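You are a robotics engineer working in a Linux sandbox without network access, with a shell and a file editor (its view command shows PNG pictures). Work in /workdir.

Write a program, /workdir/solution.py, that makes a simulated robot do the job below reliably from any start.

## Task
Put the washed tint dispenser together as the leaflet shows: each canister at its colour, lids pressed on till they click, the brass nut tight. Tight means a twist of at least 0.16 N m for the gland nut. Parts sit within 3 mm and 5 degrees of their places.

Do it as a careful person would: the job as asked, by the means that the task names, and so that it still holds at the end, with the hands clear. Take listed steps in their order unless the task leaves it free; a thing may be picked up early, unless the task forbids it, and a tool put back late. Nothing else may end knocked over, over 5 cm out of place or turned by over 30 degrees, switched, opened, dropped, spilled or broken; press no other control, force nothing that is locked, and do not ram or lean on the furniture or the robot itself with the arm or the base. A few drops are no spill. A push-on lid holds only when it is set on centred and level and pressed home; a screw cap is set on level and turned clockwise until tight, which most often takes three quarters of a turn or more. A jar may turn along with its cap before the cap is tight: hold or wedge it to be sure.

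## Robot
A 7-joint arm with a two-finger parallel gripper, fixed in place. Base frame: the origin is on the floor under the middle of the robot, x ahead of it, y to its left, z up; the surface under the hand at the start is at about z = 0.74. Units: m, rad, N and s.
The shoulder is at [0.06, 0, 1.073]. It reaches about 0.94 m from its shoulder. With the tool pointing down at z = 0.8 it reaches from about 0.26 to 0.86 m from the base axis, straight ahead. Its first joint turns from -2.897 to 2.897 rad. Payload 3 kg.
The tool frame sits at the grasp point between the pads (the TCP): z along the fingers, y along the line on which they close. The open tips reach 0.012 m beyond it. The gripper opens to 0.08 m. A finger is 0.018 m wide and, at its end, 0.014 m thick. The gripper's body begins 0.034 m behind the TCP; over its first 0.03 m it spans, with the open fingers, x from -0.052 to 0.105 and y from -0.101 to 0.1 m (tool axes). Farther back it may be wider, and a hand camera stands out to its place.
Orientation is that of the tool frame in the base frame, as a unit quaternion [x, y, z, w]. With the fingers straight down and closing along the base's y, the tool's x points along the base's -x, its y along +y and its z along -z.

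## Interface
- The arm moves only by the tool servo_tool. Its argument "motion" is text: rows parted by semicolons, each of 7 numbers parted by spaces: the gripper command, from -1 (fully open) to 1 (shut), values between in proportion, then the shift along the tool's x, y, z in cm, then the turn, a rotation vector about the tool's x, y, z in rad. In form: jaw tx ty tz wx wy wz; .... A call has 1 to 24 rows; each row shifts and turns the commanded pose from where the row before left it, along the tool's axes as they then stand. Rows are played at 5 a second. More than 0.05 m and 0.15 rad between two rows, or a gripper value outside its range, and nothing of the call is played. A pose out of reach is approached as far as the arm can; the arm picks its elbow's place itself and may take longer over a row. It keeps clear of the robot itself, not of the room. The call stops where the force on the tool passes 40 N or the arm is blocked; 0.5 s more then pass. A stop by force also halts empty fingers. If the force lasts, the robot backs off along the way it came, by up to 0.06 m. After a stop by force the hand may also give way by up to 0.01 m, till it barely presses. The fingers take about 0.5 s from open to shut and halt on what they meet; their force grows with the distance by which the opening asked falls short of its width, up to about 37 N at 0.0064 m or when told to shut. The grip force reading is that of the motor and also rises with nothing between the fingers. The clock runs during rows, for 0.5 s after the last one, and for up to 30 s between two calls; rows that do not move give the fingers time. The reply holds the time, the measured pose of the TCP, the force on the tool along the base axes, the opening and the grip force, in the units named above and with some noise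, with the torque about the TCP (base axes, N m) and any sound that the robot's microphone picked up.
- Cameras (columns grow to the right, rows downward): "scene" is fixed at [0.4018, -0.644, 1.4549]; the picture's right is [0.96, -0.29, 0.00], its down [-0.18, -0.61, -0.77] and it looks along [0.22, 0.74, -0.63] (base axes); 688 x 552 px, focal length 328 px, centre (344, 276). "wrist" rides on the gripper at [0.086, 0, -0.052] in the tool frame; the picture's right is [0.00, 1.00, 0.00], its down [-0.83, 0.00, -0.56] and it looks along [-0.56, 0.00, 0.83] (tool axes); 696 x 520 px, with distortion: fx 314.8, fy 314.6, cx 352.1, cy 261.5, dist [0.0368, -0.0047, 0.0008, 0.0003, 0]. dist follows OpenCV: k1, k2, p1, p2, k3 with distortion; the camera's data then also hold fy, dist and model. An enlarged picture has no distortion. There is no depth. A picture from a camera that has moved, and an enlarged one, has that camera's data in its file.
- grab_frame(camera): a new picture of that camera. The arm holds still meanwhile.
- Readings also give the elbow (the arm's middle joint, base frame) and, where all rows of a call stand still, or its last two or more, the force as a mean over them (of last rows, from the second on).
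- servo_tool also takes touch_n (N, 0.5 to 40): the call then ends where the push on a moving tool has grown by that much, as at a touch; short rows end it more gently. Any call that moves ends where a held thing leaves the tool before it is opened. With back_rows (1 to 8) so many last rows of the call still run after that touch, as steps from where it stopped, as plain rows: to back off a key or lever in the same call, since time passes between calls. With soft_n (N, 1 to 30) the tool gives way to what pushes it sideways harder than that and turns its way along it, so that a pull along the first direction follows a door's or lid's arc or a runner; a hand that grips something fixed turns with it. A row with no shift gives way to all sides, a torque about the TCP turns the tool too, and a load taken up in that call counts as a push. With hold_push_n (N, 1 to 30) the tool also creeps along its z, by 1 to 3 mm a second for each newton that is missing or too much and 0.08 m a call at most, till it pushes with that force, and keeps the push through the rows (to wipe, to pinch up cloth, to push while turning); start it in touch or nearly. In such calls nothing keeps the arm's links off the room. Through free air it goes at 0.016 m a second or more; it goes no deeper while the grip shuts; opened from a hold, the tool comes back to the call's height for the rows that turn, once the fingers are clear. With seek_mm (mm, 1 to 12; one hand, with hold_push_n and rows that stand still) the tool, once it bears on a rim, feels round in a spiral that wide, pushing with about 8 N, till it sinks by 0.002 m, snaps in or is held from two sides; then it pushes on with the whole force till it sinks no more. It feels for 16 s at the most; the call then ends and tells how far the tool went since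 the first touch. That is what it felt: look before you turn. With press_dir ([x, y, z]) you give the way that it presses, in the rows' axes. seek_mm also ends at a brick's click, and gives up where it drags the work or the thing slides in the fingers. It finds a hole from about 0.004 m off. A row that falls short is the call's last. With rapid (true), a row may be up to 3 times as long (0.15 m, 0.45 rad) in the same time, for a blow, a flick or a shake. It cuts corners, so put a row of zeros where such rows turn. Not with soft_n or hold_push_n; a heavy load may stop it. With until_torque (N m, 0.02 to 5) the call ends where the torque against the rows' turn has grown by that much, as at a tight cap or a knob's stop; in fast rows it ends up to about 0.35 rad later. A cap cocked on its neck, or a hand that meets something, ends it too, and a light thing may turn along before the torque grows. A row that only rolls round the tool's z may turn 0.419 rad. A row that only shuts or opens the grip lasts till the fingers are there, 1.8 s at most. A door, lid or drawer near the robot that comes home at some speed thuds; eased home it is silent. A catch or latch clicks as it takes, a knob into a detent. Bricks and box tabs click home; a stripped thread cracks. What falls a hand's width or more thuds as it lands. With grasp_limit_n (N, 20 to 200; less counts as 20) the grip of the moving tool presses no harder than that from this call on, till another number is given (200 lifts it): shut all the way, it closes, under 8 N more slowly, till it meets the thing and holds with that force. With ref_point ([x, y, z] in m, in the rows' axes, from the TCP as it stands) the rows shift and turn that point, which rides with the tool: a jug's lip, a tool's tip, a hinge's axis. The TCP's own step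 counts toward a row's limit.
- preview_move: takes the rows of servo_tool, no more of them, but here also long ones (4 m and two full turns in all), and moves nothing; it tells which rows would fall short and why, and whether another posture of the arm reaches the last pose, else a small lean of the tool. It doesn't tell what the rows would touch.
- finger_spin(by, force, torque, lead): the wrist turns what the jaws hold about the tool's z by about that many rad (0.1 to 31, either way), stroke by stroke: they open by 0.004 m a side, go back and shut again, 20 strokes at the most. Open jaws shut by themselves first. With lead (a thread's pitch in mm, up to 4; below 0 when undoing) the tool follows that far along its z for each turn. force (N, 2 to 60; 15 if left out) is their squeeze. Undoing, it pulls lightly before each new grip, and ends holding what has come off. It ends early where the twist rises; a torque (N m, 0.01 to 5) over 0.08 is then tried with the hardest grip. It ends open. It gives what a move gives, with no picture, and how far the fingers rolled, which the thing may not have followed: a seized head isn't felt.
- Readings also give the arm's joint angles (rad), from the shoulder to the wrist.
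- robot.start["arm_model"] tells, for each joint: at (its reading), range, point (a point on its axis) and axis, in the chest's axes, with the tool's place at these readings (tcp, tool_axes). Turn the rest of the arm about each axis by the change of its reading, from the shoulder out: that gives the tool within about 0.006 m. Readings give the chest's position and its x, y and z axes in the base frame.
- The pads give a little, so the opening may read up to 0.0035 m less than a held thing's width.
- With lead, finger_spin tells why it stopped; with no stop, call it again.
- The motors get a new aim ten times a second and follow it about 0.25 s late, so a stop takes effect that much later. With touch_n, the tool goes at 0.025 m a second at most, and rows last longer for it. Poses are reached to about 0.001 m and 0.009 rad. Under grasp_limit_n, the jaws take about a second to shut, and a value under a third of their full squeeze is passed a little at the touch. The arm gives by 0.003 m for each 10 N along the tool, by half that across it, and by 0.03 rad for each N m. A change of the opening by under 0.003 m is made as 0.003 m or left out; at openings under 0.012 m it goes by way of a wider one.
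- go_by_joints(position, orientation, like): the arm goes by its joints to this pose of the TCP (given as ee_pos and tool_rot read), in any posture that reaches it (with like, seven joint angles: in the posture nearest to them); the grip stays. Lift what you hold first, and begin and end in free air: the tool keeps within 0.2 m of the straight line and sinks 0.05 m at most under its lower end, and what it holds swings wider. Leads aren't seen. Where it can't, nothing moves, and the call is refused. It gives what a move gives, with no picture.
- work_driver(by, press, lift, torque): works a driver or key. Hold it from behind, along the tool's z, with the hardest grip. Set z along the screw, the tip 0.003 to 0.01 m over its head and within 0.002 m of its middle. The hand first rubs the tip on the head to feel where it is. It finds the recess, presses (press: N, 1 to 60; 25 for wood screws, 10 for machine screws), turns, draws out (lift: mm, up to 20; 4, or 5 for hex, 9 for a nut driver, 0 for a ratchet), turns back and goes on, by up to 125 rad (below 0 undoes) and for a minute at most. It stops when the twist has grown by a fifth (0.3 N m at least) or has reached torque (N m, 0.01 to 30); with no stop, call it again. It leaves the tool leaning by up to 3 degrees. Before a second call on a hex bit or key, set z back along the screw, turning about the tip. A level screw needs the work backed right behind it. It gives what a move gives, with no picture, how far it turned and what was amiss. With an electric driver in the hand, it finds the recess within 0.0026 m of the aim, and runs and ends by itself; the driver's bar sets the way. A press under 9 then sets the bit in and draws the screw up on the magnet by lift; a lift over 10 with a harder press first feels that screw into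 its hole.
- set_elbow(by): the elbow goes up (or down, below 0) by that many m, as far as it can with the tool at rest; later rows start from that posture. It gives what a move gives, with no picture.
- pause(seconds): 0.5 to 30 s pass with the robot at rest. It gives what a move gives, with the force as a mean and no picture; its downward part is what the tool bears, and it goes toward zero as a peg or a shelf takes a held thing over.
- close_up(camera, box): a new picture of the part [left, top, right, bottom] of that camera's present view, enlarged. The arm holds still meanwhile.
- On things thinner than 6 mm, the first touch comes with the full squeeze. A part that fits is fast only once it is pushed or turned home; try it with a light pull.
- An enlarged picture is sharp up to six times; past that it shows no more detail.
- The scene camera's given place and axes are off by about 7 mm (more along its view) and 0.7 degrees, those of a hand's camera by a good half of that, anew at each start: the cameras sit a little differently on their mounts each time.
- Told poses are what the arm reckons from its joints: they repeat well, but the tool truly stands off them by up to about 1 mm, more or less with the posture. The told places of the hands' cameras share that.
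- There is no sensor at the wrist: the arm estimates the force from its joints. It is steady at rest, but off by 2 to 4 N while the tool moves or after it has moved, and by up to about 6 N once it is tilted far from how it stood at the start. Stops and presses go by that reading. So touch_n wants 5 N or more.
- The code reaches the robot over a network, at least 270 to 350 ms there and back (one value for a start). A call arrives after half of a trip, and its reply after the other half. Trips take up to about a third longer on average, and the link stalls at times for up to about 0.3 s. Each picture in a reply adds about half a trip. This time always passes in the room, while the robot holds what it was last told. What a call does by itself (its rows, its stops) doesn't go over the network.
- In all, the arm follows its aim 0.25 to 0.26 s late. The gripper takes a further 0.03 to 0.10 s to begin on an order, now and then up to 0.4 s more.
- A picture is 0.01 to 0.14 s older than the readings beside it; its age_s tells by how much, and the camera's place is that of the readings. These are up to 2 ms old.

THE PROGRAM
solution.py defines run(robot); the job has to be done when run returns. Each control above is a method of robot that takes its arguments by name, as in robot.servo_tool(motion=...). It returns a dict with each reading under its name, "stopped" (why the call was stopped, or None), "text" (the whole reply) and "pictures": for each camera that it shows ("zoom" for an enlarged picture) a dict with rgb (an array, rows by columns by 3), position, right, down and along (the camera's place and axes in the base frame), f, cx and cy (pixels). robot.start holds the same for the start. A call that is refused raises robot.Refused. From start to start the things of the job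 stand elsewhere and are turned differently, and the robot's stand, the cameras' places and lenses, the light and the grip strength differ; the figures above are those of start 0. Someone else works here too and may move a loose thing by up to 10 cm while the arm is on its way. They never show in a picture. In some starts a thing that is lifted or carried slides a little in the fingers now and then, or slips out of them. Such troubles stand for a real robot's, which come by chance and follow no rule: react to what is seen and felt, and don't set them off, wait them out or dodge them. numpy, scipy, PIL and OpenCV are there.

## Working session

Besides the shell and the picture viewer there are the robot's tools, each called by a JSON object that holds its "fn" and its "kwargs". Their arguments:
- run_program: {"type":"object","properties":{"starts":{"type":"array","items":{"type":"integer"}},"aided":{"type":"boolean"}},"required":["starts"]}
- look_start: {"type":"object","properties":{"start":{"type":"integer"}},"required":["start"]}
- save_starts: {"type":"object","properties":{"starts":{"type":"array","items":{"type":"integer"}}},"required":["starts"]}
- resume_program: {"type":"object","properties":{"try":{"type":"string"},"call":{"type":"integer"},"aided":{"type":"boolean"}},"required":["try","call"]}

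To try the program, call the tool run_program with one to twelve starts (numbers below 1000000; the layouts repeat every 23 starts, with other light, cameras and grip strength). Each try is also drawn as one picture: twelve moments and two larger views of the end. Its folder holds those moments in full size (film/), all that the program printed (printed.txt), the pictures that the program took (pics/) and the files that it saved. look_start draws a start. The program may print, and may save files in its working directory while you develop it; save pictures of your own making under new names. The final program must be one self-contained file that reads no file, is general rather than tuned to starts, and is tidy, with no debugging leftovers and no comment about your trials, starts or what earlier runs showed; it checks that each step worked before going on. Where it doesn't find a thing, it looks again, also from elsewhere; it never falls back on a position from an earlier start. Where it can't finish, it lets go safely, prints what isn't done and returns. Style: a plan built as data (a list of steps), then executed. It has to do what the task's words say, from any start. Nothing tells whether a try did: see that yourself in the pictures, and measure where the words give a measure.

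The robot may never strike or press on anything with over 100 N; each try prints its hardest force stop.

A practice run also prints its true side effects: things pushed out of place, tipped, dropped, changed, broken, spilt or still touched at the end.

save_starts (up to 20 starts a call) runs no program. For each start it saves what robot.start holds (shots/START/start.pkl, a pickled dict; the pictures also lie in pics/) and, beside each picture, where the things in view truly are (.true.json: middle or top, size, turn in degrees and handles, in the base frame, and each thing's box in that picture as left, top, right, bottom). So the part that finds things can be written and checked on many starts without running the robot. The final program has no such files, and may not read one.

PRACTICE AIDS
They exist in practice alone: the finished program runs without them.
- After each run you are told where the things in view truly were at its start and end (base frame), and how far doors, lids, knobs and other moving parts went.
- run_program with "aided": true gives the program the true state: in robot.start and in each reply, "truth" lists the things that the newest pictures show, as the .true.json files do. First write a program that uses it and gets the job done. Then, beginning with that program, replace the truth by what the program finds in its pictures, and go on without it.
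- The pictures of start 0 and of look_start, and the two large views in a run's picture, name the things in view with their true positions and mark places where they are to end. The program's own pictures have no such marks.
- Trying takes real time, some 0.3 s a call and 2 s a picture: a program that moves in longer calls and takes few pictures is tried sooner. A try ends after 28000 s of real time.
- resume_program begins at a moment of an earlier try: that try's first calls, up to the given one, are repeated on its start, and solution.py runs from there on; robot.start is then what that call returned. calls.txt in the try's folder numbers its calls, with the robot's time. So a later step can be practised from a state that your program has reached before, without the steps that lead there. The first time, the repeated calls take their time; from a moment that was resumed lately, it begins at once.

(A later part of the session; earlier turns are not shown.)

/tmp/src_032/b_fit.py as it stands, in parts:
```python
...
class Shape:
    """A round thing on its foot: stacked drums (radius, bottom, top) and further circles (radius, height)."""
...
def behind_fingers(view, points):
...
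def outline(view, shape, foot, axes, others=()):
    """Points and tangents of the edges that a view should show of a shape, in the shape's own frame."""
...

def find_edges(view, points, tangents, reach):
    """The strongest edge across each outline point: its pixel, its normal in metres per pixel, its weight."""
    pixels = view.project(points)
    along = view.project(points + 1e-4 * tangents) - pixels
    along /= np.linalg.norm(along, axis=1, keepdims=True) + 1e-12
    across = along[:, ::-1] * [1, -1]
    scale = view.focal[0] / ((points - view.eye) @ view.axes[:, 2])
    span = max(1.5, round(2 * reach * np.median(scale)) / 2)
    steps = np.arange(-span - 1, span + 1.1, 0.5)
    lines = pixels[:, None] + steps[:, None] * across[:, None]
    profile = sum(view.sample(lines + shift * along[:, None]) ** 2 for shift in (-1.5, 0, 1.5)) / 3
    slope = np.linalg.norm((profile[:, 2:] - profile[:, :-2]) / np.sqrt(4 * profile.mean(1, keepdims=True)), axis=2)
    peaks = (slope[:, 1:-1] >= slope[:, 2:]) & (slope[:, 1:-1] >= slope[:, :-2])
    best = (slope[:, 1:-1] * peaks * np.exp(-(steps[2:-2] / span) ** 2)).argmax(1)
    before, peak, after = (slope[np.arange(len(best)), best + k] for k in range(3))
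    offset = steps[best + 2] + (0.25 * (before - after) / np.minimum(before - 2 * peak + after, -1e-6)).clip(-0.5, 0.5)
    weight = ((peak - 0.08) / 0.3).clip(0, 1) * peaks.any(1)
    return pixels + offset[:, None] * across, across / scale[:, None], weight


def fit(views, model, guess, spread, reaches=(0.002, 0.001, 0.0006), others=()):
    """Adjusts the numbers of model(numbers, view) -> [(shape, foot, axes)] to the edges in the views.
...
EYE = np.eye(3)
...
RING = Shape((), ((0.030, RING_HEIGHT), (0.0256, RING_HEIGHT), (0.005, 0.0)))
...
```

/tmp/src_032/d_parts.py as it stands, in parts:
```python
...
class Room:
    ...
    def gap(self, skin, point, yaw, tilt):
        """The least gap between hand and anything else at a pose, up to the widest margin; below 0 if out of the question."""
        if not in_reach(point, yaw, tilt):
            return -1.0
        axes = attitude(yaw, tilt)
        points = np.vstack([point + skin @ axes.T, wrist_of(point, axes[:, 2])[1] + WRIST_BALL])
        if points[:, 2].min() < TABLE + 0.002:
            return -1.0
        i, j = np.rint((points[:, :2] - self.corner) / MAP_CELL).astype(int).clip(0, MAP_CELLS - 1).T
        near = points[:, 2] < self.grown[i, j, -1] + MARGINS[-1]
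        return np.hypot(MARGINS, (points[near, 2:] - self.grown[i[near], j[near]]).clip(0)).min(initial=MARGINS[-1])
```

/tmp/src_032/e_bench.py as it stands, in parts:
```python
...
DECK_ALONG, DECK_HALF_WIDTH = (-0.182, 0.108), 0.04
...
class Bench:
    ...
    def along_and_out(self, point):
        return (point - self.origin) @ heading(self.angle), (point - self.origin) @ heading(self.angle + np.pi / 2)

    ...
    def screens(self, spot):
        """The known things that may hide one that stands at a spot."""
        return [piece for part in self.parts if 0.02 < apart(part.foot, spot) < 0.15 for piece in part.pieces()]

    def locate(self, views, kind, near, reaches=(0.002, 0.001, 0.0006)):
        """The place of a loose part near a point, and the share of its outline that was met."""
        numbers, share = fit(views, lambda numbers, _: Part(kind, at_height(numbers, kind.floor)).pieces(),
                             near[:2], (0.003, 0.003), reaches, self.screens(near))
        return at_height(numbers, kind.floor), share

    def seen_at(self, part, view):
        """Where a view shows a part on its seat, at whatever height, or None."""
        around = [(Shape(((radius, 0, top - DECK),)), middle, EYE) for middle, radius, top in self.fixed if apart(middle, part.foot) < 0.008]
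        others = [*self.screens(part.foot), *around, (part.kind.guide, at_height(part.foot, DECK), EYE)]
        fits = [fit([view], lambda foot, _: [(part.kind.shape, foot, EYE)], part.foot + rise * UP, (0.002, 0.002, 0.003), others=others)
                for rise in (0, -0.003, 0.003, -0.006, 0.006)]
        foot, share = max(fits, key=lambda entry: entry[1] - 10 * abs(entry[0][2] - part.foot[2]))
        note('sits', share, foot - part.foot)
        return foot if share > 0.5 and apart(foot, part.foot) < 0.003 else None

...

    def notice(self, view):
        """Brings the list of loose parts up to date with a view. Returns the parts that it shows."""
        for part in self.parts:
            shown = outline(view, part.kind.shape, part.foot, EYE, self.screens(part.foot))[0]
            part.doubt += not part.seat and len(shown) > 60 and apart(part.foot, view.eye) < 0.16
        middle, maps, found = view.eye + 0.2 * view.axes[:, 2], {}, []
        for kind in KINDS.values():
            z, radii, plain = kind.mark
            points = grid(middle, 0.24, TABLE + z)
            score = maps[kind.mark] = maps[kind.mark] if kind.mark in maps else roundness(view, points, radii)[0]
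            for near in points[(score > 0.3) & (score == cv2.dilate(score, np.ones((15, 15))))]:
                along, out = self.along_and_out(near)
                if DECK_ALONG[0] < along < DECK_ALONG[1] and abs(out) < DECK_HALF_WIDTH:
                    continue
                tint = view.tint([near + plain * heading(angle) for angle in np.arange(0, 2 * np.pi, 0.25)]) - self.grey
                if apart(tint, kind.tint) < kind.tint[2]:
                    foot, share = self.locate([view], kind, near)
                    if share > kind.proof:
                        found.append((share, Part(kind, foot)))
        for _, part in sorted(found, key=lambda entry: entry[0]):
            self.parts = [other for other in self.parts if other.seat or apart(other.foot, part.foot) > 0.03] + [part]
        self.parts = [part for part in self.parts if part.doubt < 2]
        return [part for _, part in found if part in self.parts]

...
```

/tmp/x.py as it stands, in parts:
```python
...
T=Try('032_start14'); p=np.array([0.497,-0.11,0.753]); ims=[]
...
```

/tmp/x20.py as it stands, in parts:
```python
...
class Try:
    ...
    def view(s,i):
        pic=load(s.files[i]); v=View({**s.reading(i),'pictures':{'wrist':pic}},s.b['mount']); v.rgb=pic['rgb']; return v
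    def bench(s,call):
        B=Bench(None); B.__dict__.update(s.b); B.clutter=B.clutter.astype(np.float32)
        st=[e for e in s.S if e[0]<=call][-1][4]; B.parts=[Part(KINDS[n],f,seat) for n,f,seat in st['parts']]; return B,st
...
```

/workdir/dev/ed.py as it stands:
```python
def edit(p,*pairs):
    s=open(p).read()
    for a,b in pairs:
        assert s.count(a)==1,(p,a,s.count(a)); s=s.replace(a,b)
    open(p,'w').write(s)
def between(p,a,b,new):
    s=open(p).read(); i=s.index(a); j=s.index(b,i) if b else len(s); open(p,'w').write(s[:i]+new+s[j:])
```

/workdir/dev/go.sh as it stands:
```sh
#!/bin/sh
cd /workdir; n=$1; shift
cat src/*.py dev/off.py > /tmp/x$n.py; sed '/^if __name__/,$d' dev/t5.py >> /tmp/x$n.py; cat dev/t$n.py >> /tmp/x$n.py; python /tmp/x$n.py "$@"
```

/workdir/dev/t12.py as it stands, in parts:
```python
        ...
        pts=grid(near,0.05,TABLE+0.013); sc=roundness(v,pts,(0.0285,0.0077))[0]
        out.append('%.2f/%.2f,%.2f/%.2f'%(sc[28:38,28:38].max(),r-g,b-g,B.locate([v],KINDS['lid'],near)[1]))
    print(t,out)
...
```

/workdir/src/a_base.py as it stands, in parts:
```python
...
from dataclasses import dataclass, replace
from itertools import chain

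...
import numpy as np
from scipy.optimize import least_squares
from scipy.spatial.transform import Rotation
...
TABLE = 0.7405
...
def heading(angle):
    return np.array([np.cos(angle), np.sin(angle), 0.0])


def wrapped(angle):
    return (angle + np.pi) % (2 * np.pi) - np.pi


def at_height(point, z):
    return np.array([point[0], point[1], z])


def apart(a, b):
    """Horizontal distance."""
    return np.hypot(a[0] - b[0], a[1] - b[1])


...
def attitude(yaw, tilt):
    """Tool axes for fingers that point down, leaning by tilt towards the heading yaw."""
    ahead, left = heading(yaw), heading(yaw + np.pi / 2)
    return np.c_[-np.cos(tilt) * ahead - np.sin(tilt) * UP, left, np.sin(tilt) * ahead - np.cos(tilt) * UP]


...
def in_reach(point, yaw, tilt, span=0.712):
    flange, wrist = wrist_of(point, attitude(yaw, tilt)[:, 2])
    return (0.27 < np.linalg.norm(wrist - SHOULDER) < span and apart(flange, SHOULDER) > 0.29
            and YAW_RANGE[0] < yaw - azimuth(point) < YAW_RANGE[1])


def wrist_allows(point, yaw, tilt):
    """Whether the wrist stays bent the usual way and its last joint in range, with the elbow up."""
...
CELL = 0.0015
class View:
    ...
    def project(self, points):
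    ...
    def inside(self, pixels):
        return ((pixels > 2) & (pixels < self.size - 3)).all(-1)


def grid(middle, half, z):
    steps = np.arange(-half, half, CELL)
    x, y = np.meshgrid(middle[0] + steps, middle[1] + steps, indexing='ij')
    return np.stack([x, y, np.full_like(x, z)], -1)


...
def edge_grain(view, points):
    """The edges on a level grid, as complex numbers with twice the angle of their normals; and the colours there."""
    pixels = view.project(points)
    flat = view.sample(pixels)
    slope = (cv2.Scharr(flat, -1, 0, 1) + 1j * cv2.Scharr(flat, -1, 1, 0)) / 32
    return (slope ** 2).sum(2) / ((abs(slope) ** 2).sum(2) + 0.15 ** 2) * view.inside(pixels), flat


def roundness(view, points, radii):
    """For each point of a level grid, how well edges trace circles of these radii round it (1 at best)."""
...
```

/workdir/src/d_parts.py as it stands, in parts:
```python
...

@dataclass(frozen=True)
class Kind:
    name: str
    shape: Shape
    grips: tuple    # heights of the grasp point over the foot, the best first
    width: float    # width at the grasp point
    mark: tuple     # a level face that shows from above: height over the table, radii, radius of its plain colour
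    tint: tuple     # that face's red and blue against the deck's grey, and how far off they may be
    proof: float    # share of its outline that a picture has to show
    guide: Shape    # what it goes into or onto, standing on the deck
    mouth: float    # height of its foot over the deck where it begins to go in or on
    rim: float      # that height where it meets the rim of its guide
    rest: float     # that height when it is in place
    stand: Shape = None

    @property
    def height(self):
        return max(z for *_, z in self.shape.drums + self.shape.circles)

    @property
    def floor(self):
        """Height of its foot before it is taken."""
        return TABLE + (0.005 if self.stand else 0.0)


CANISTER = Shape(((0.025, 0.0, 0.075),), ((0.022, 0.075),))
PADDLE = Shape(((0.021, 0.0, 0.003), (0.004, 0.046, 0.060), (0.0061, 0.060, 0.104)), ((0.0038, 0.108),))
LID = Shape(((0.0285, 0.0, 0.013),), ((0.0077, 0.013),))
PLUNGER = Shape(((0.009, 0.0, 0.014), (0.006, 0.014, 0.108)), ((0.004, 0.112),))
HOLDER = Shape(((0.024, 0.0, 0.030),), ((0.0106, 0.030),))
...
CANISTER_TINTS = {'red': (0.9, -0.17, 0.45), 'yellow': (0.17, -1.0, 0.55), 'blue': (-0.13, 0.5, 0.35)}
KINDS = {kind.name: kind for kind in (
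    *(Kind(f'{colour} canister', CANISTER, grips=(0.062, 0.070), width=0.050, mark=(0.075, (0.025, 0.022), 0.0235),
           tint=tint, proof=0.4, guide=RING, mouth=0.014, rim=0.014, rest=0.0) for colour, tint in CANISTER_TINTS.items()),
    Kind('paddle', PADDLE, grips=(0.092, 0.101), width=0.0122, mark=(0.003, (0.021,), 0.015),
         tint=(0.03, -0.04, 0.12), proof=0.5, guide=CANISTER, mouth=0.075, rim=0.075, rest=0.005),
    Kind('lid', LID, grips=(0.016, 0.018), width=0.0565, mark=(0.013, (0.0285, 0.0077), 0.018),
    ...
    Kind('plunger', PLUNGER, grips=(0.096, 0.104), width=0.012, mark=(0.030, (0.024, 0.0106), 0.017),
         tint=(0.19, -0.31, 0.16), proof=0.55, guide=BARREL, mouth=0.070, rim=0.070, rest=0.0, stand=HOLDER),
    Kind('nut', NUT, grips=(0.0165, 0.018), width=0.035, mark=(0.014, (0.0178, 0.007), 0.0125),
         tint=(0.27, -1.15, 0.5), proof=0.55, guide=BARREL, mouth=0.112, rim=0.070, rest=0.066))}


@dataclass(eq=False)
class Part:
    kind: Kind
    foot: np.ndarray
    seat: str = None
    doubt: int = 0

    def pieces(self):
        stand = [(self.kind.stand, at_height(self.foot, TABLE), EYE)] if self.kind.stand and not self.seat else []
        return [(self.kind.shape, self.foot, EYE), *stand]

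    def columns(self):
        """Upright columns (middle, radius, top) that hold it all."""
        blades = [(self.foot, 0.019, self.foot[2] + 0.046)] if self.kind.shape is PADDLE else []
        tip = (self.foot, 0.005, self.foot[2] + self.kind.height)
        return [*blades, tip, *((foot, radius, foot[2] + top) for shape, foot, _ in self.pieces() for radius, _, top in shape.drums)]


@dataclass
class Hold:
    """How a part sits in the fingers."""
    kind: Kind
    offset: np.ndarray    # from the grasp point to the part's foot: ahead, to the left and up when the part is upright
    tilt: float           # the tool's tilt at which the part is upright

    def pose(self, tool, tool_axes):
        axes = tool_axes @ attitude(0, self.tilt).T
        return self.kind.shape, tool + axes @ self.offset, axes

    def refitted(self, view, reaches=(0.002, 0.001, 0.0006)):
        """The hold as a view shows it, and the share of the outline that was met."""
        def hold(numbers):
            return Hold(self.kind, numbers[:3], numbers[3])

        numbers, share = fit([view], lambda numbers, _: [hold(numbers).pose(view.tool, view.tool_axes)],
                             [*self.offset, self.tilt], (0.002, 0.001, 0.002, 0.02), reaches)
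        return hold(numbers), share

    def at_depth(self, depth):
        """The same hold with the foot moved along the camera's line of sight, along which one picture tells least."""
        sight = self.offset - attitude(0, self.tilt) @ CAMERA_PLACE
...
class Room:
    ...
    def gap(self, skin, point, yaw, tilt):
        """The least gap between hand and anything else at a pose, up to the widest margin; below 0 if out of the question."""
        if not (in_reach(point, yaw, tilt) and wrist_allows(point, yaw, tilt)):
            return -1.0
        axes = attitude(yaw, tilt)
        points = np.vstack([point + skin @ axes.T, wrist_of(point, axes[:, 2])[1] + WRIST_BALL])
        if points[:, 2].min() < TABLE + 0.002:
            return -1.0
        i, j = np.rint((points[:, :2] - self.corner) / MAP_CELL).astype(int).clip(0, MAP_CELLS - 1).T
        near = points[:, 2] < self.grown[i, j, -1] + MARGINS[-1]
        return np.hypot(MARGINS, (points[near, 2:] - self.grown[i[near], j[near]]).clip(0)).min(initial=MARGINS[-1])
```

```bash
cd /workdir && python - <<'E'
from dev.ed import *
edit('src/d_parts.py',("        if not (in_reach(point, yaw, tilt) and wrist_allows(point, yaw, tilt)):","        if not in_reach(point, yaw, tilt):"),
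('''    stand: Shape = None

''','''    lying: tuple = None    # height of its foot over the table, and its lean, when it has fallen over
    stand: Shape = None
    sign: Shape = None     # what has to show by itself, since the rest would look the same without it

'''),
("""           tint=tint, proof=0.4, guide=RING, mouth=0.014, rim=0.014, rest=0.0) for colour, tint in CANISTER_TINTS.items()),""",
 """           tint=tint, proof=0.4, guide=RING, mouth=0.014, rim=0.014, rest=0.0, lying=(0.025, 1.57),
           sign=Shape((), CANISTER.circles)) for colour, tint in CANISTER_TINTS.items()),"""),
("mouth=0.075, rim=0.075, rest=0.005),","mouth=0.075, rim=0.075, rest=0.005, lying=(0.021, 1.72)),"),
("rest=0.0, stand=HOLDER),","rest=0.0, lying=(0.009, 1.6),\n         stand=HOLDER, sign=PLUNGER),"),
("rim=0.070, rest=0.066))}\n","rim=0.070, rest=0.066))}\nBARE_PLUNGER = replace(KINDS['plunger'], mark=(0.014, (0.009,), 0.0075), tint=(0.0, 0.0, 0.3), stand=None)\n"))
between('src/d_parts.py','@dataclass(eq=False)\nclass Part','@dataclass\nclass Hold','''@dataclass(eq=False)
class Part:
    kind: Kind
    foot: np.ndarray
    seat: str = None
    way: float = 0.0     # for a fallen part, the heading from its foot to its top
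    lean: float = 0.0    # and the angle of its axis from the upright
    doubt: int = 0

    @classmethod
    def standing(cls, kind, spot):
        return cls(kind, at_height(spot, TABLE + (0.005 if kind.stand else 0.0)))

    @classmethod
    def lying(cls, kind, spot, way):
        z, lean = kind.lying
        return cls(kind, at_height(spot - kind.height / 2 * heading(way), TABLE + z), way=way, lean=lean)

    @property
    def axes(self):
        return attitude(self.way, np.pi - self.lean)

    @property
    def middle(self):
        return self.foot + self.kind.height / 2 * self.axes[:, 2]

    def grasp_point(self, height):
        point = self.foot + height * self.axes[:, 2]
        return at_height(point, max(point[2], TABLE + 0.016))

    def pieces(self):
        stand = [(self.kind.stand, at_height(self.foot, TABLE), EYE)] if self.kind.stand and not self.seat else []
        return [(self.kind.shape, self.foot, self.axes), *stand]

    def columns(self):
        """Upright columns (middle, radius, top) that hold it all."""
        drums = [*self.kind.shape.drums, (0.005, 0.0, self.kind.height), *[BLADES] * (self.kind.shape is PADDLE)]
        levels = [(self.foot + z * self.axes[:, 2], radius)
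                  for radius, bottom, top in drums for z in np.linspace(top, bottom, 8 if self.lean else 1)]
        stand = [(foot, radius, foot[2] + top) for shape, foot, _ in self.pieces()[1:] for radius, _, top in shape.drums]
        return [*stand, *((middle, radius, middle[2] + radius * np.sin(self.lean)) for middle, radius in levels)]


''')
edit('src/d_parts.py',('''

    @property
    def floor(self):
        """Height of its foot before it is taken."""
        return TABLE + (0.005 if self.stand else 0.0)
''','\n'),("LID = Shape(","BLADES = (0.019, 0.003, 0.046)\nLID = Shape("))
edit('src/b_fit.py',('''def find_edges(''','''def likeness(view, shape, foot, axes, points, grain, cells):
    """How well a level grid's edges trace a shape near the grid's middle, shifted by up to so many cells: best score and shift."""
    local, tangents = outline(view, shape, foot, axes)
    rays = foot + np.array([local, local + 1e-4 * tangents]) @ axes.T - view.eye
    flat, further = view.eye + rays * (points[0, 0, 2] - view.eye[2]) / rays[..., 2:]
    i, j = np.rint((flat - points[0, 0])[:, :2] / CELL).astype(int).clip(cells, len(points) - cells - 1).T
    shifts = np.arange(-cells, cells + 1, 2)
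    normals = -np.exp(2j * np.angle((further - flat) @ [1, 1j, 0]))
    score = np.tensordot(normals.conj(), grain[i[:, None, None] + shifts[:, None], j[:, None, None] + shifts], 1).real
    best = np.unravel_index(score.argmax(), score.shape)
    return score[best] / max(len(local), 100), CELL * np.array([*shifts[list(best)], 0])


def find_edges('''))
between('src/e_bench.py','    def locate(self','    def seen_at','''    def locate(self, view, part, reaches=(0.002, 0.001, 0.0006)):
        """A loose part as a view shows it near its place, and the share of its outline that was met."""
        def moved(numbers):
            *shift, turn, lean = np.pad(numbers, (0, 5 - len(numbers)))
            return Part(part.kind, part.foot + shift, way=part.way + turn, lean=part.lean + lean)

        spread = (0.004, 0.004, 0.002, 0.05, 0.04) if part.lean else (0.003, 0.003)
        numbers, share = fit([view], lambda numbers, _: moved(numbers).pieces(), np.zeros(len(spread)), spread, reaches,
                             self.screens(part.middle))
        return moved(numbers), share

    def sign_shows(self, view, part):
        others = [*part.pieces(), *self.screens(part.middle)]
        return not part.kind.sign or fit([view], lambda foot, _: [(part.kind.sign, foot, part.axes)], part.foot,
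                                         (0.0003,) * 3, (0.0006,), others)[1] > 0.35

''')
between('src/e_bench.py','    def notice(self',None,'''    def standing(self, view, kinds):
        """The places where a view shows the marks of these kinds, as parts."""
        middle, maps = view.eye + 0.2 * view.axes[:, 2], {}
        for kind in kinds:
            z, radii, plain = kind.mark
            points = grid(middle, 0.24, TABLE + z)
            score = maps[kind.mark] = maps[kind.mark] if kind.mark in maps else roundness(view, points, radii)[0]
            for near in points[(score > 0.3) & (score == cv2.dilate(score, np.ones((15, 15))))]:
                along, out = self.along_and_out(near)
                tint = view.tint([near + plain * heading(angle) for angle in np.arange(0, 2 * np.pi, 0.25)]) - self.grey
                if apart(tint, kind.tint) < kind.tint[2] and not (DECK_ALONG[0] < along < DECK_ALONG[1] and abs(out) < DECK_HALF_WIDTH):
                    yield Part.standing(kind, near)

    def lying(self, view, kind):
        """The places where a view's edges best trace a part of this kind on its side."""
        guesses, middle = [], view.eye + 0.1 * view.axes[:, 2]
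        for x, y in product((-0.15, -0.05, 0.05, 0.15), repeat=2):
            spot = middle + [x, y, 0]
            points = grid(spot, 0.15, TABLE + kind.lying[0])
            grain = gaussian_filter(edge_grain(view, points)[0], 0.8)
            for way in np.radians(np.arange(0, 360, 5)):
                score, shift = likeness(view, *Part.lying(kind, spot, way).pieces()[0], points, grain, 34)
                guesses.append((score, Part.lying(kind, spot + shift, way)))
        for score, part in sorted(guesses, key=lambda guess: -guess[0])[:12]:
            yield self.locate(view, part, (0.004, 0.003))[0]

''')
edit('src/a_base.py',("from itertools import chain","from itertools import chain, product"),("from scipy.optimize","from scipy.ndimage import gaussian_filter\nfrom scipy.optimize"))
E
cat > dev/t21.py <<'E'
run=sys.argv[1]; T=Try(run); B,_=T.bench(10**6); B.parts=[]
V=[T.view(i) for i in T.frames[-17:]]; res={}
for name in sys.argv[2:]:
    kind=BARE_PLUNGER if name=='plunger' else KINDS[name.replace('_',' ')]; t=time.time()
    for n,v in enumerate(V):
        out=[]
        for g in B.lying(v,kind):
            p,sh=B.locate(v,g); r,b,tp=kind.shape.drums[-1]
            tint=v.tint([p.foot+p.axes@[-r*np.cos(a),r*np.sin(a),z] for a in (-0.6,0,0.6) for z in np.linspace(b+0.005,tp-0.005,8)])-B.grey
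            sg=fit([v], lambda foot, _: [(kind.sign or kind.shape, foot, p.axes)], p.foot,(0.0003,) * 3, (0.0006,), p.pieces())[1]
            out.append((sh,sg,p.middle,p.way,p.lean,tint,n,len(outline(v,*p.pieces()[0])[0])))
        res.setdefault(name,[]).extend(out)
    print(name,'%.1fs/view'%((time.time()-t)/17))
    R=sorted(res[name],key=lambda e:-e[0]); groups=[]
    for e in R:
        for g in groups:
            if apart(g[0][2],e[2])<0.012 and abs(wrapped(g[0][3]-e[3]))<0.2:
                if e[6] not in [x[6] for x in g]: g.append(e)
                break
        else: groups.append([e])
    for g in groups[:7]: print('  ',g[0][2].round(3),'way %.2f lean %.2f'%g[0][3:5],'tint',g[0][5].round(2),'n',g[0][7],' '.join('%.2f/%.2f'%e[:2] for e in g[:7]))
E
dev/go.sh 21 033_start1 paddle red_canister plunger
```

```text
paddle 2.6s/view
   [ 0.467 -0.24   0.75 ] way 4.06 lean 1.72 tint [ 0.04 -0.07] n 178 0.75/0.74 0.62/0.63
   [ 0.869 -0.167  0.752] way 1.28 lean 1.71 tint [ 0.19 -0.93] n 269 0.71/0.71
   [ 0.62  -0.387  0.752] way 5.04 lean 1.72 tint [ 0.03 -0.03] n 228 0.68/0.67 0.67/0.66 0.65/0.65 0.56/0.55 0.34/0.35 0.32/0.33
   [ 0.882 -0.17   0.753] way 1.28 lean 1.71 tint [ 0.04 -0.03] n 270 0.65/0.65
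   [ 0.972 -0.232  0.759] way 4.94 lean 1.70 tint [-0.06  0.18] n 237 0.54/0.54
   [ 0.922 -0.283  0.755] way 1.49 lean 1.68 tint [ 0.03 -0.02] n 247 0.54/0.55
   [0.904 0.146 0.76 ] way 1.39 lean 1.66 tint [ 0.2 -2.2] n 243 0.48/0.48
red_canister 2.3s/view
   [0.923 0.154 0.766] way 1.41 lean 1.57 tint [ 0.19 -1.71] n 159 0.92/0.00 0.88/0.90
   [0.71  0.255 0.762] way -0.00 lean 1.69 tint [ 0.24 -0.4 ] n 270 0.91/1.00
   [0.923 0.154 0.766] way 4.55 lean 1.57 tint [ 0.19 -1.71] n 202 0.89/0.83 0.83/0.00
   [0.645 0.125 0.762] way 1.43 lean 1.58 tint [ 1.33 -0.16] n 269 0.88/1.00 0.87/0.00 0.85/0.99 0.84/0.00 0.84/0.00 0.84/0.00 0.72/0.62
   [0.646 0.125 0.763] way 4.58 lean 1.60 tint [ 1.31 -0.16] n 154 0.87/0.00 0.83/0.00 0.78/0.00 0.77/0.00 0.77/0.56 0.74/0.43
   [ 0.727 -0.043  0.767] way 1.57 lean 1.59 tint [ 0.14 -0.03] n 270 0.80/1.00 0.54/0.77
   [ 0.966 -0.056  0.765] way 1.50 lean 1.59 tint [ 0.06 -0.09] n 270 0.79/1.00
plunger 2.1s/view
   [ 0.475 -0.234  0.745] way 4.07 lean 1.64 tint [ 0.01 -0.01] n 203 0.60/0.60 0.29/0.29
   [ 0.621 -0.386  0.746] way 5.02 lean 1.61 tint [ 0.03 -0.02] n 176 0.59/0.59 0.59/0.59 0.52/0.52 0.44/0.45
   [ 0.861 -0.32   0.751] way 6.12 lean 1.56 tint [ 0.03 -0.02] n 180 0.59/0.59
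   [ 0.644 -0.287  0.748] way 2.07 lean 1.59 tint [ 0.02 -0.01] n 202 0.58/0.61 0.44/0.43 0.35/0.35 0.33/0.34
   [0.89  0.449 0.747] way 0.47 lean 1.61 tint [ 0.04 -0.04] n 176 0.56/0.55
   [ 0.872 -0.322  0.746] way 2.97 lean 1.62 tint [ 0.03 -0.02] n 194 0.56/0.57
   [ 0.872 -0.295  0.749] way 0.35 lean 1.58 tint [ 0.03 -0.03] n 177 0.56/0.56
```

```bash
cd /workdir && python - <<'E'
from dev.ed import *
between('src/b_fit.py','def likeness(','def find_edges(','''def likeness(view, shape, foot, axes, points, grain, shifts):
    """How well a level grid's edges trace a shape near the grid's middle, for each pair of shifts by so many cells."""
    local, tangents = outline(view, shape, foot, axes)
    rays = foot + np.array([local, local + 1e-4 * tangents]) @ axes.T - view.eye
    flat, further = view.eye + rays * (points[0, 0, 2] - view.eye[2]) / rays[..., 2:]
    i, j = np.rint((flat - points[0, 0])[:, :2] / CELL).astype(int).clip(-shifts[0], len(points) - shifts[-1] - 1).T
    normals = -np.exp(2j * np.angle((further - flat) @ [1, 1j, 0]))
    traced = grain[i[:, None, None] + shifts[:, None], j[:, None, None] + shifts]
    return np.tensordot(normals.conj(), traced, 1).real / max(len(local), 100)


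''')
edit('src/e_bench.py',("def locate(self, view, part,","def locate(self, views, part,"),("as a view shows it near","as views show it near"),("numbers, share = fit([view], lambda numbers, _: moved","numbers, share = fit(views, lambda numbers, _: moved"))
between('src/e_bench.py','    def sign_shows(','    def seen_at','''    def sign_share(self, views, part):
        sign, others = part.kind.sign or part.kind.shape, [*part.pieces(), *self.screens(part.middle)]
        return fit(views, lambda foot, _: [(sign, foot, part.axes)], part.foot, (0.0003,) * 3, (0.0006,), others)[1]

''')
between('src/e_bench.py','    def lying(',None,'''    def lying(self, views, kind, spot):
        """The part of this kind on its side that the edges near a spot trace best, pointing one way and the other."""
        points, shifts, guesses = grid(spot, 0.15, TABLE + kind.lying[0]), np.arange(-34, 35, 2), []
        grains = [gaussian_filter(edge_grain(view, points)[0], 0.8) for view in views]
        for way in np.radians(np.arange(0, 360, 5)):
            piece = Part.lying(kind, spot, way).pieces()[0]
            score = sum(likeness(view, *piece, points, grain, shifts) for view, grain in zip(views, grains)) / len(views)
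            shift = CELL * np.array([*shifts[list(np.unravel_index(score.argmax(), score.shape))], 0])
            guesses.append((score.max(), Part.lying(kind, spot + shift, way)))
        best = max(guesses, key=lambda guess: guess[0])
        return best, max((guess for guess in guesses if np.cos(guess[1].way - best[1].way) < -0.9), key=lambda guess: guess[0])
''')
E
cat > dev/t21.py <<'E'
for run in sys.argv[1].split(','):
  T=Try(run); B,_=T.bench(10**6); B.parts=[]
  V=[T.view(i) for i in T.frames[-17:]]
  for name in sys.argv[2:]:
    kind=BARE_PLUNGER if name=='plunger' else KINDS[name.replace('_',' ')]; t=time.time(); out=[]
    for a,o in product(np.arange(-0.35,0.36,0.1),np.arange(-0.15,0.46,0.1)):
        spot=B.spot(a,o,TABLE)
        W=sorted((v for v in V if v.inside(v.project(spot)) and not behind_fingers(v,spot[None])[0]),key=lambda v:apart(v.eye,spot))[:5]
        if len(W)<2: continue
        for sc,g in B.lying(W,kind,spot):
            if sc<0.1: continue
            p,sh=B.locate(W,g,(0.004,0.002,0.001,0.0006)); r,b,tp=kind.shape.drums[-1]
            tint=np.median([v.tint([p.foot+p.axes@[r*np.cos(a),r*np.sin(a),z] for a in (-0.6,0,0.6) for z in np.linspace(b+0.005,tp-0.005,8)]) for v in W],0)-B.grey
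            out.append((sc,sh,B.sign_share(W,p),p,tint,len(W)))
    print(run,name,'%.0fs'%(time.time()-t))
    for sc,sh,sg,p,tint,n in sorted(out,key=lambda e:-e[1])[:6]: print('   %.2f %.2f %.2f'%(sc,sh,sg),p.middle.round(3),np.round(B.along_and_out(p.middle),2),'way %.2f lean %.2f'%(p.way,p.lean),tint.round(2),n)
E
dev/go.sh 21 033_start1,033_start3 paddle red_canister plunger > /tmp/o1 & sleep 3; cp dev/t21.py dev/t22.py; dev/go.sh 22 033_start10,033_start14 paddle red_canister > /tmp/o2; wait; cat /tmp/o1 /tmp/o2
```

```text
Still running in the background as job /tmp/bash_jobs.1000/4ddba126e241 (pid 6445).
```

```bash
cat /tmp/bash_jobs.1000/4ddba126e241/std*
```

```text
033_start1 paddle 129s
   0.36 0.60 0.60 [ 0.641 -0.285  0.755] [-0.17  0.07] way 2.07 lean 1.72 [ 0.02 -0.02] 5
   0.47 0.58 0.58 [ 0.618 -0.387  0.755] [-0.27  0.1 ] way 5.04 lean 1.71 [ 0.02 -0.03] 5
   0.41 0.58 0.58 [ 0.468 -0.239  0.754] [-0.13  0.25] way 4.07 lean 1.72 [ 0.02 -0.02] 5
   0.45 0.54 0.57 [ 0.618 -0.387  0.755] [-0.27  0.1 ] way 5.03 lean 1.72 [ 0.02 -0.03] 5
   0.22 0.31 0.31 [ 0.878 -0.212  0.753] [-0.1  -0.16] way 3.06 lean 1.75 [ 0.03 -0.02] 5
   0.24 0.31 0.31 [ 0.886 -0.019  0.753] [ 0.09 -0.17] way 3.04 lean 1.71 [ 0.03 -0.01] 5
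033_start1 red_canister 131s
   0.69 0.76 0.98 [0.646 0.125 0.765] [0.24 0.07] way 1.43 lean 1.57 [ 1.29 -0.13] 5
   0.68 0.73 0.73 [0.646 0.125 0.764] [0.24 0.07] way 4.57 lean 1.57 [ 1.28 -0.13] 5
   0.49 0.63 0.99 [ 0.714 -0.04   0.765] [0.07 0.  ] way 6.28 lean 1.68 [ 0.19 -0.03] 5
   0.41 0.52 0.81 [ 0.868 -0.034  0.766] [ 0.08 -0.15] way 3.10 lean 1.66 [ 0.04 -0.04] 5
   0.37 0.52 0.80 [ 0.862 -0.186  0.767] [-0.07 -0.15] way 3.10 lean 1.65 [ 0.03 -0.02] 5
   0.41 0.49 0.70 [0.87  0.016 0.767] [ 0.13 -0.15] way 3.10 lean 1.66 [ 0.05 -0.04] 5
033_start1 plunger 114s
   0.39 0.49 0.50 [0.849 0.286 0.749] [ 0.4  -0.13] way 1.57 lean 1.57 [ 0.13 -0.11] 5
   0.37 0.45 0.44 [0.849 0.284 0.749] [ 0.4  -0.13] way 4.72 lean 1.61 [ 0.09 -0.15] 5
   0.37 0.42 0.43 [ 0.616 -0.387  0.751] [-0.27  0.1 ] way 5.08 lean 1.59 [ 0.04 -0.05] 5
   0.25 0.38 0.39 [ 0.68  -0.059  0.751] [0.05 0.04] way 1.57 lean 1.59 [ 0.1  -0.06] 5
   0.27 0.38 0.38 [ 0.829 -0.267  0.748] [-0.15 -0.11] way 4.68 lean 1.59 [ 0.03 -0.03] 5
   0.27 0.37 0.36 [0.841 0.048 0.748] [ 0.16 -0.13] way 1.53 lean 1.60 [ 0.05 -0.04] 5
033_start3 paddle 134s
   0.48 0.56 0.55 [0.891 0.422 0.754] [-0.22 -0.11] way 0.06 lean 1.72 [ 0.05 -0.05] 5
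   0.24 0.31 0.30 [0.565 0.466 0.752] [0.04 0.09] way 4.03 lean 1.74 [ 0.23 -0.27] 5
   0.19 0.28 0.29 [0.816 0.221 0.754] [-0.31  0.08] way 5.41 lean 1.66 [ 0.23 -0.31] 5
   0.17 0.28 0.27 [0.805 0.594 0.753] [-0.04 -0.17] way 4.16 lean 1.72 [ 0.04 -0.04] 5
   0.27 0.28 0.27 [0.589 0.528 0.753] [0.07 0.02] way 1.81 lean 1.69 [ 0.1  -0.02] 5
   0.32 0.27 0.27 [0.708 0.571 0.754] [ 0.02 -0.09] way 0.86 lean 1.70 [ 0.05 -0.05] 5
033_start3 red_canister 50s
   0.60 0.73 0.88 [0.459 0.727 0.765] [ 0.3  -0.02] way 2.33 lean 1.56 [ 0.21 -1.81] 5
   0.59 0.72 0.76 [0.459 0.727 0.765] [ 0.3  -0.02] way 5.47 lean 1.57 [ 0.21 -1.82] 5
   0.36 0.48 0.99 [0.746 0.403 0.766] [-0.13  0.  ] way 0.79 lean 1.69 [ 0.01 -0.01] 5
   0.39 0.46 0.72 [0.279 0.639 0.765] [0.37 0.16] way 3.93 lean 1.49 [ 0.21 -0.34] 5
   0.36 0.40 0.55 [0.572 0.752 0.765] [ 0.24 -0.12] way 4.06 lean 1.57 [ 0.06 -0.05] 5
   0.39 0.39 0.52 [0.698 0.655 0.765] [ 0.08 -0.14] way 4.05 lean 1.61 [ 0.06 -0.03] 5
033_start3 plunger 36s
   0.44 0.48 0.48 [0.763 0.238 0.749] [-0.26  0.11] way 0.73 lean 1.57 [ 0.07 -0.11] 5
   0.37 0.46 0.46 [0.469 0.872 0.748] [ 0.4  -0.13] way 2.35 lean 1.59 [ 0.12 -0.13] 5
   0.40 0.44 0.44 [0.757 0.238 0.75 ] [-0.25  0.11] way 3.89 lean 1.60 [ 0.17 -0.2 ] 5
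   0.36 0.43 0.43 [0.47  0.871 0.748] [ 0.4  -0.13] way 5.50 lean 1.60 [ 0.13 -0.12] 5
   0.41 0.41 0.42 [0.765 0.236 0.747] [-0.26  0.11] way 0.68 lean 1.58 [ 0.11 -0.12] 5
   0.24 0.39 0.39 [0.822 0.521 0.747] [-0.1  -0.14] way 2.49 lean 1.58 [ 0.05 -0.03] 5
033_start10 paddle 138s
   0.43 0.53 0.54 [0.447 0.218 0.755] [-0.15  0.29] way 5.40 lean 1.71 [ 0.03 -0.03] 5
   0.36 0.51 0.52 [0.447 0.218 0.755] [-0.15  0.3 ] way 5.41 lean 1.73 [ 0.03 -0.03] 5
   0.40 0.48 0.48 [0.68  0.311 0.754] [-0.25  0.06] way 0.65 lean 1.71 [ 0.03 -0.04] 5
   0.28 0.37 0.38 [0.603 0.402 0.752] [-0.13  0.05] way 2.27 lean 1.72 [ 0.13 -0.14] 5
   0.37 0.28 0.28 [0.725 0.375 0.752] [-0.23 -0.01] way 5.48 lean 1.71 [ 0.11 -0.16] 5
   0.31 0.27 0.28 [0.598 0.612 0.754] [ 0.02 -0.09] way 0.86 lean 1.71 [ 0.03 -0.03] 5
033_start10 red_canister 133s
   0.71 0.65 0.99 [0.296 0.458 0.765] [0.13 0.23] way 1.49 lean 1.58 [-0.39  0.76] 5
   0.52 0.62 0.97 [0.499 0.582 0.767] [0.07 0.  ] way 0.79 lean 1.68 [ 0.18 -0.  ] 5
   0.69 0.59 0.73 [0.296 0.458 0.766] [0.13 0.23] way 4.63 lean 1.57 [-0.39  0.76] 5
   0.35 0.57 0.99 [0.287 0.788 0.763] [0.37 0.01] way 0.79 lean 1.69 [ 0.2  -0.33] 5
   0.39 0.45 1.00 [0.601 0.479 0.764] [-0.07  0.  ] way 0.79 lean 1.68 [-0.01  0.14] 5
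   0.28 0.45 0.16 [0.287 0.788 0.765] [0.37 0.01] way 3.94 lean 1.46 [ 0.2  -0.33] 5
033_start14 paddle 126s
   0.33 0.63 0.63 [ 0.656 -0.331  0.755] [-0.17  0.06] way 1.50 lean 1.71 [ 0.04 -0.04] 5
   0.35 0.58 0.57 [ 0.645 -0.121  0.755] [0.04 0.07] way 4.71 lean 1.71 [ 0.03 -0.03] 5
   0.43 0.54 0.53 [ 0.448 -0.445  0.754] [-0.28  0.27] way 3.93 lean 1.73 [ 0.02 -0.02] 5
   0.18 0.43 0.44 [ 0.827 -0.017  0.752] [ 0.14 -0.11] way 3.14 lean 1.76 [ 0.02 -0.02] 5
   0.19 0.38 0.38 [ 0.827 -0.241  0.755] [-0.08 -0.11] way 3.18 lean 1.73 [ 0.03 -0.02] 5
   0.15 0.37 0.37 [ 0.827 -0.084  0.753] [ 0.08 -0.11] way 3.14 lean 1.76 [ 0.04 -0.03] 5
033_start14 red_canister 127s
   0.74 0.70 0.84 [ 0.497 -0.022  0.765] [0.14 0.22] way 1.31 lean 1.57 [-0.37  0.75] 5
   0.74 0.68 0.76 [ 0.497 -0.022  0.765] [0.14 0.22] way 4.45 lean 1.58 [-0.38  0.75] 5
   0.54 0.60 0.99 [ 0.714 -0.162  0.766] [-0.  0.] way 0.01 lean 1.69 [ 0.03 -0.16] 5
   0.38 0.56 0.81 [0.826 0.072 0.766] [ 0.23 -0.11] way 3.14 lean 1.54 [ 0.04 -0.05] 5
   0.42 0.55 0.91 [ 0.714 -0.319  0.766] [-0.16  0.  ] way -0.01 lean 1.68 [ 0.01 -0.01] 5
   0.38 0.54 0.82 [0.826 0.025 0.766] [ 0.19 -0.11] way 3.15 lean 1.54 [ 0.05 -0.06] 5
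```

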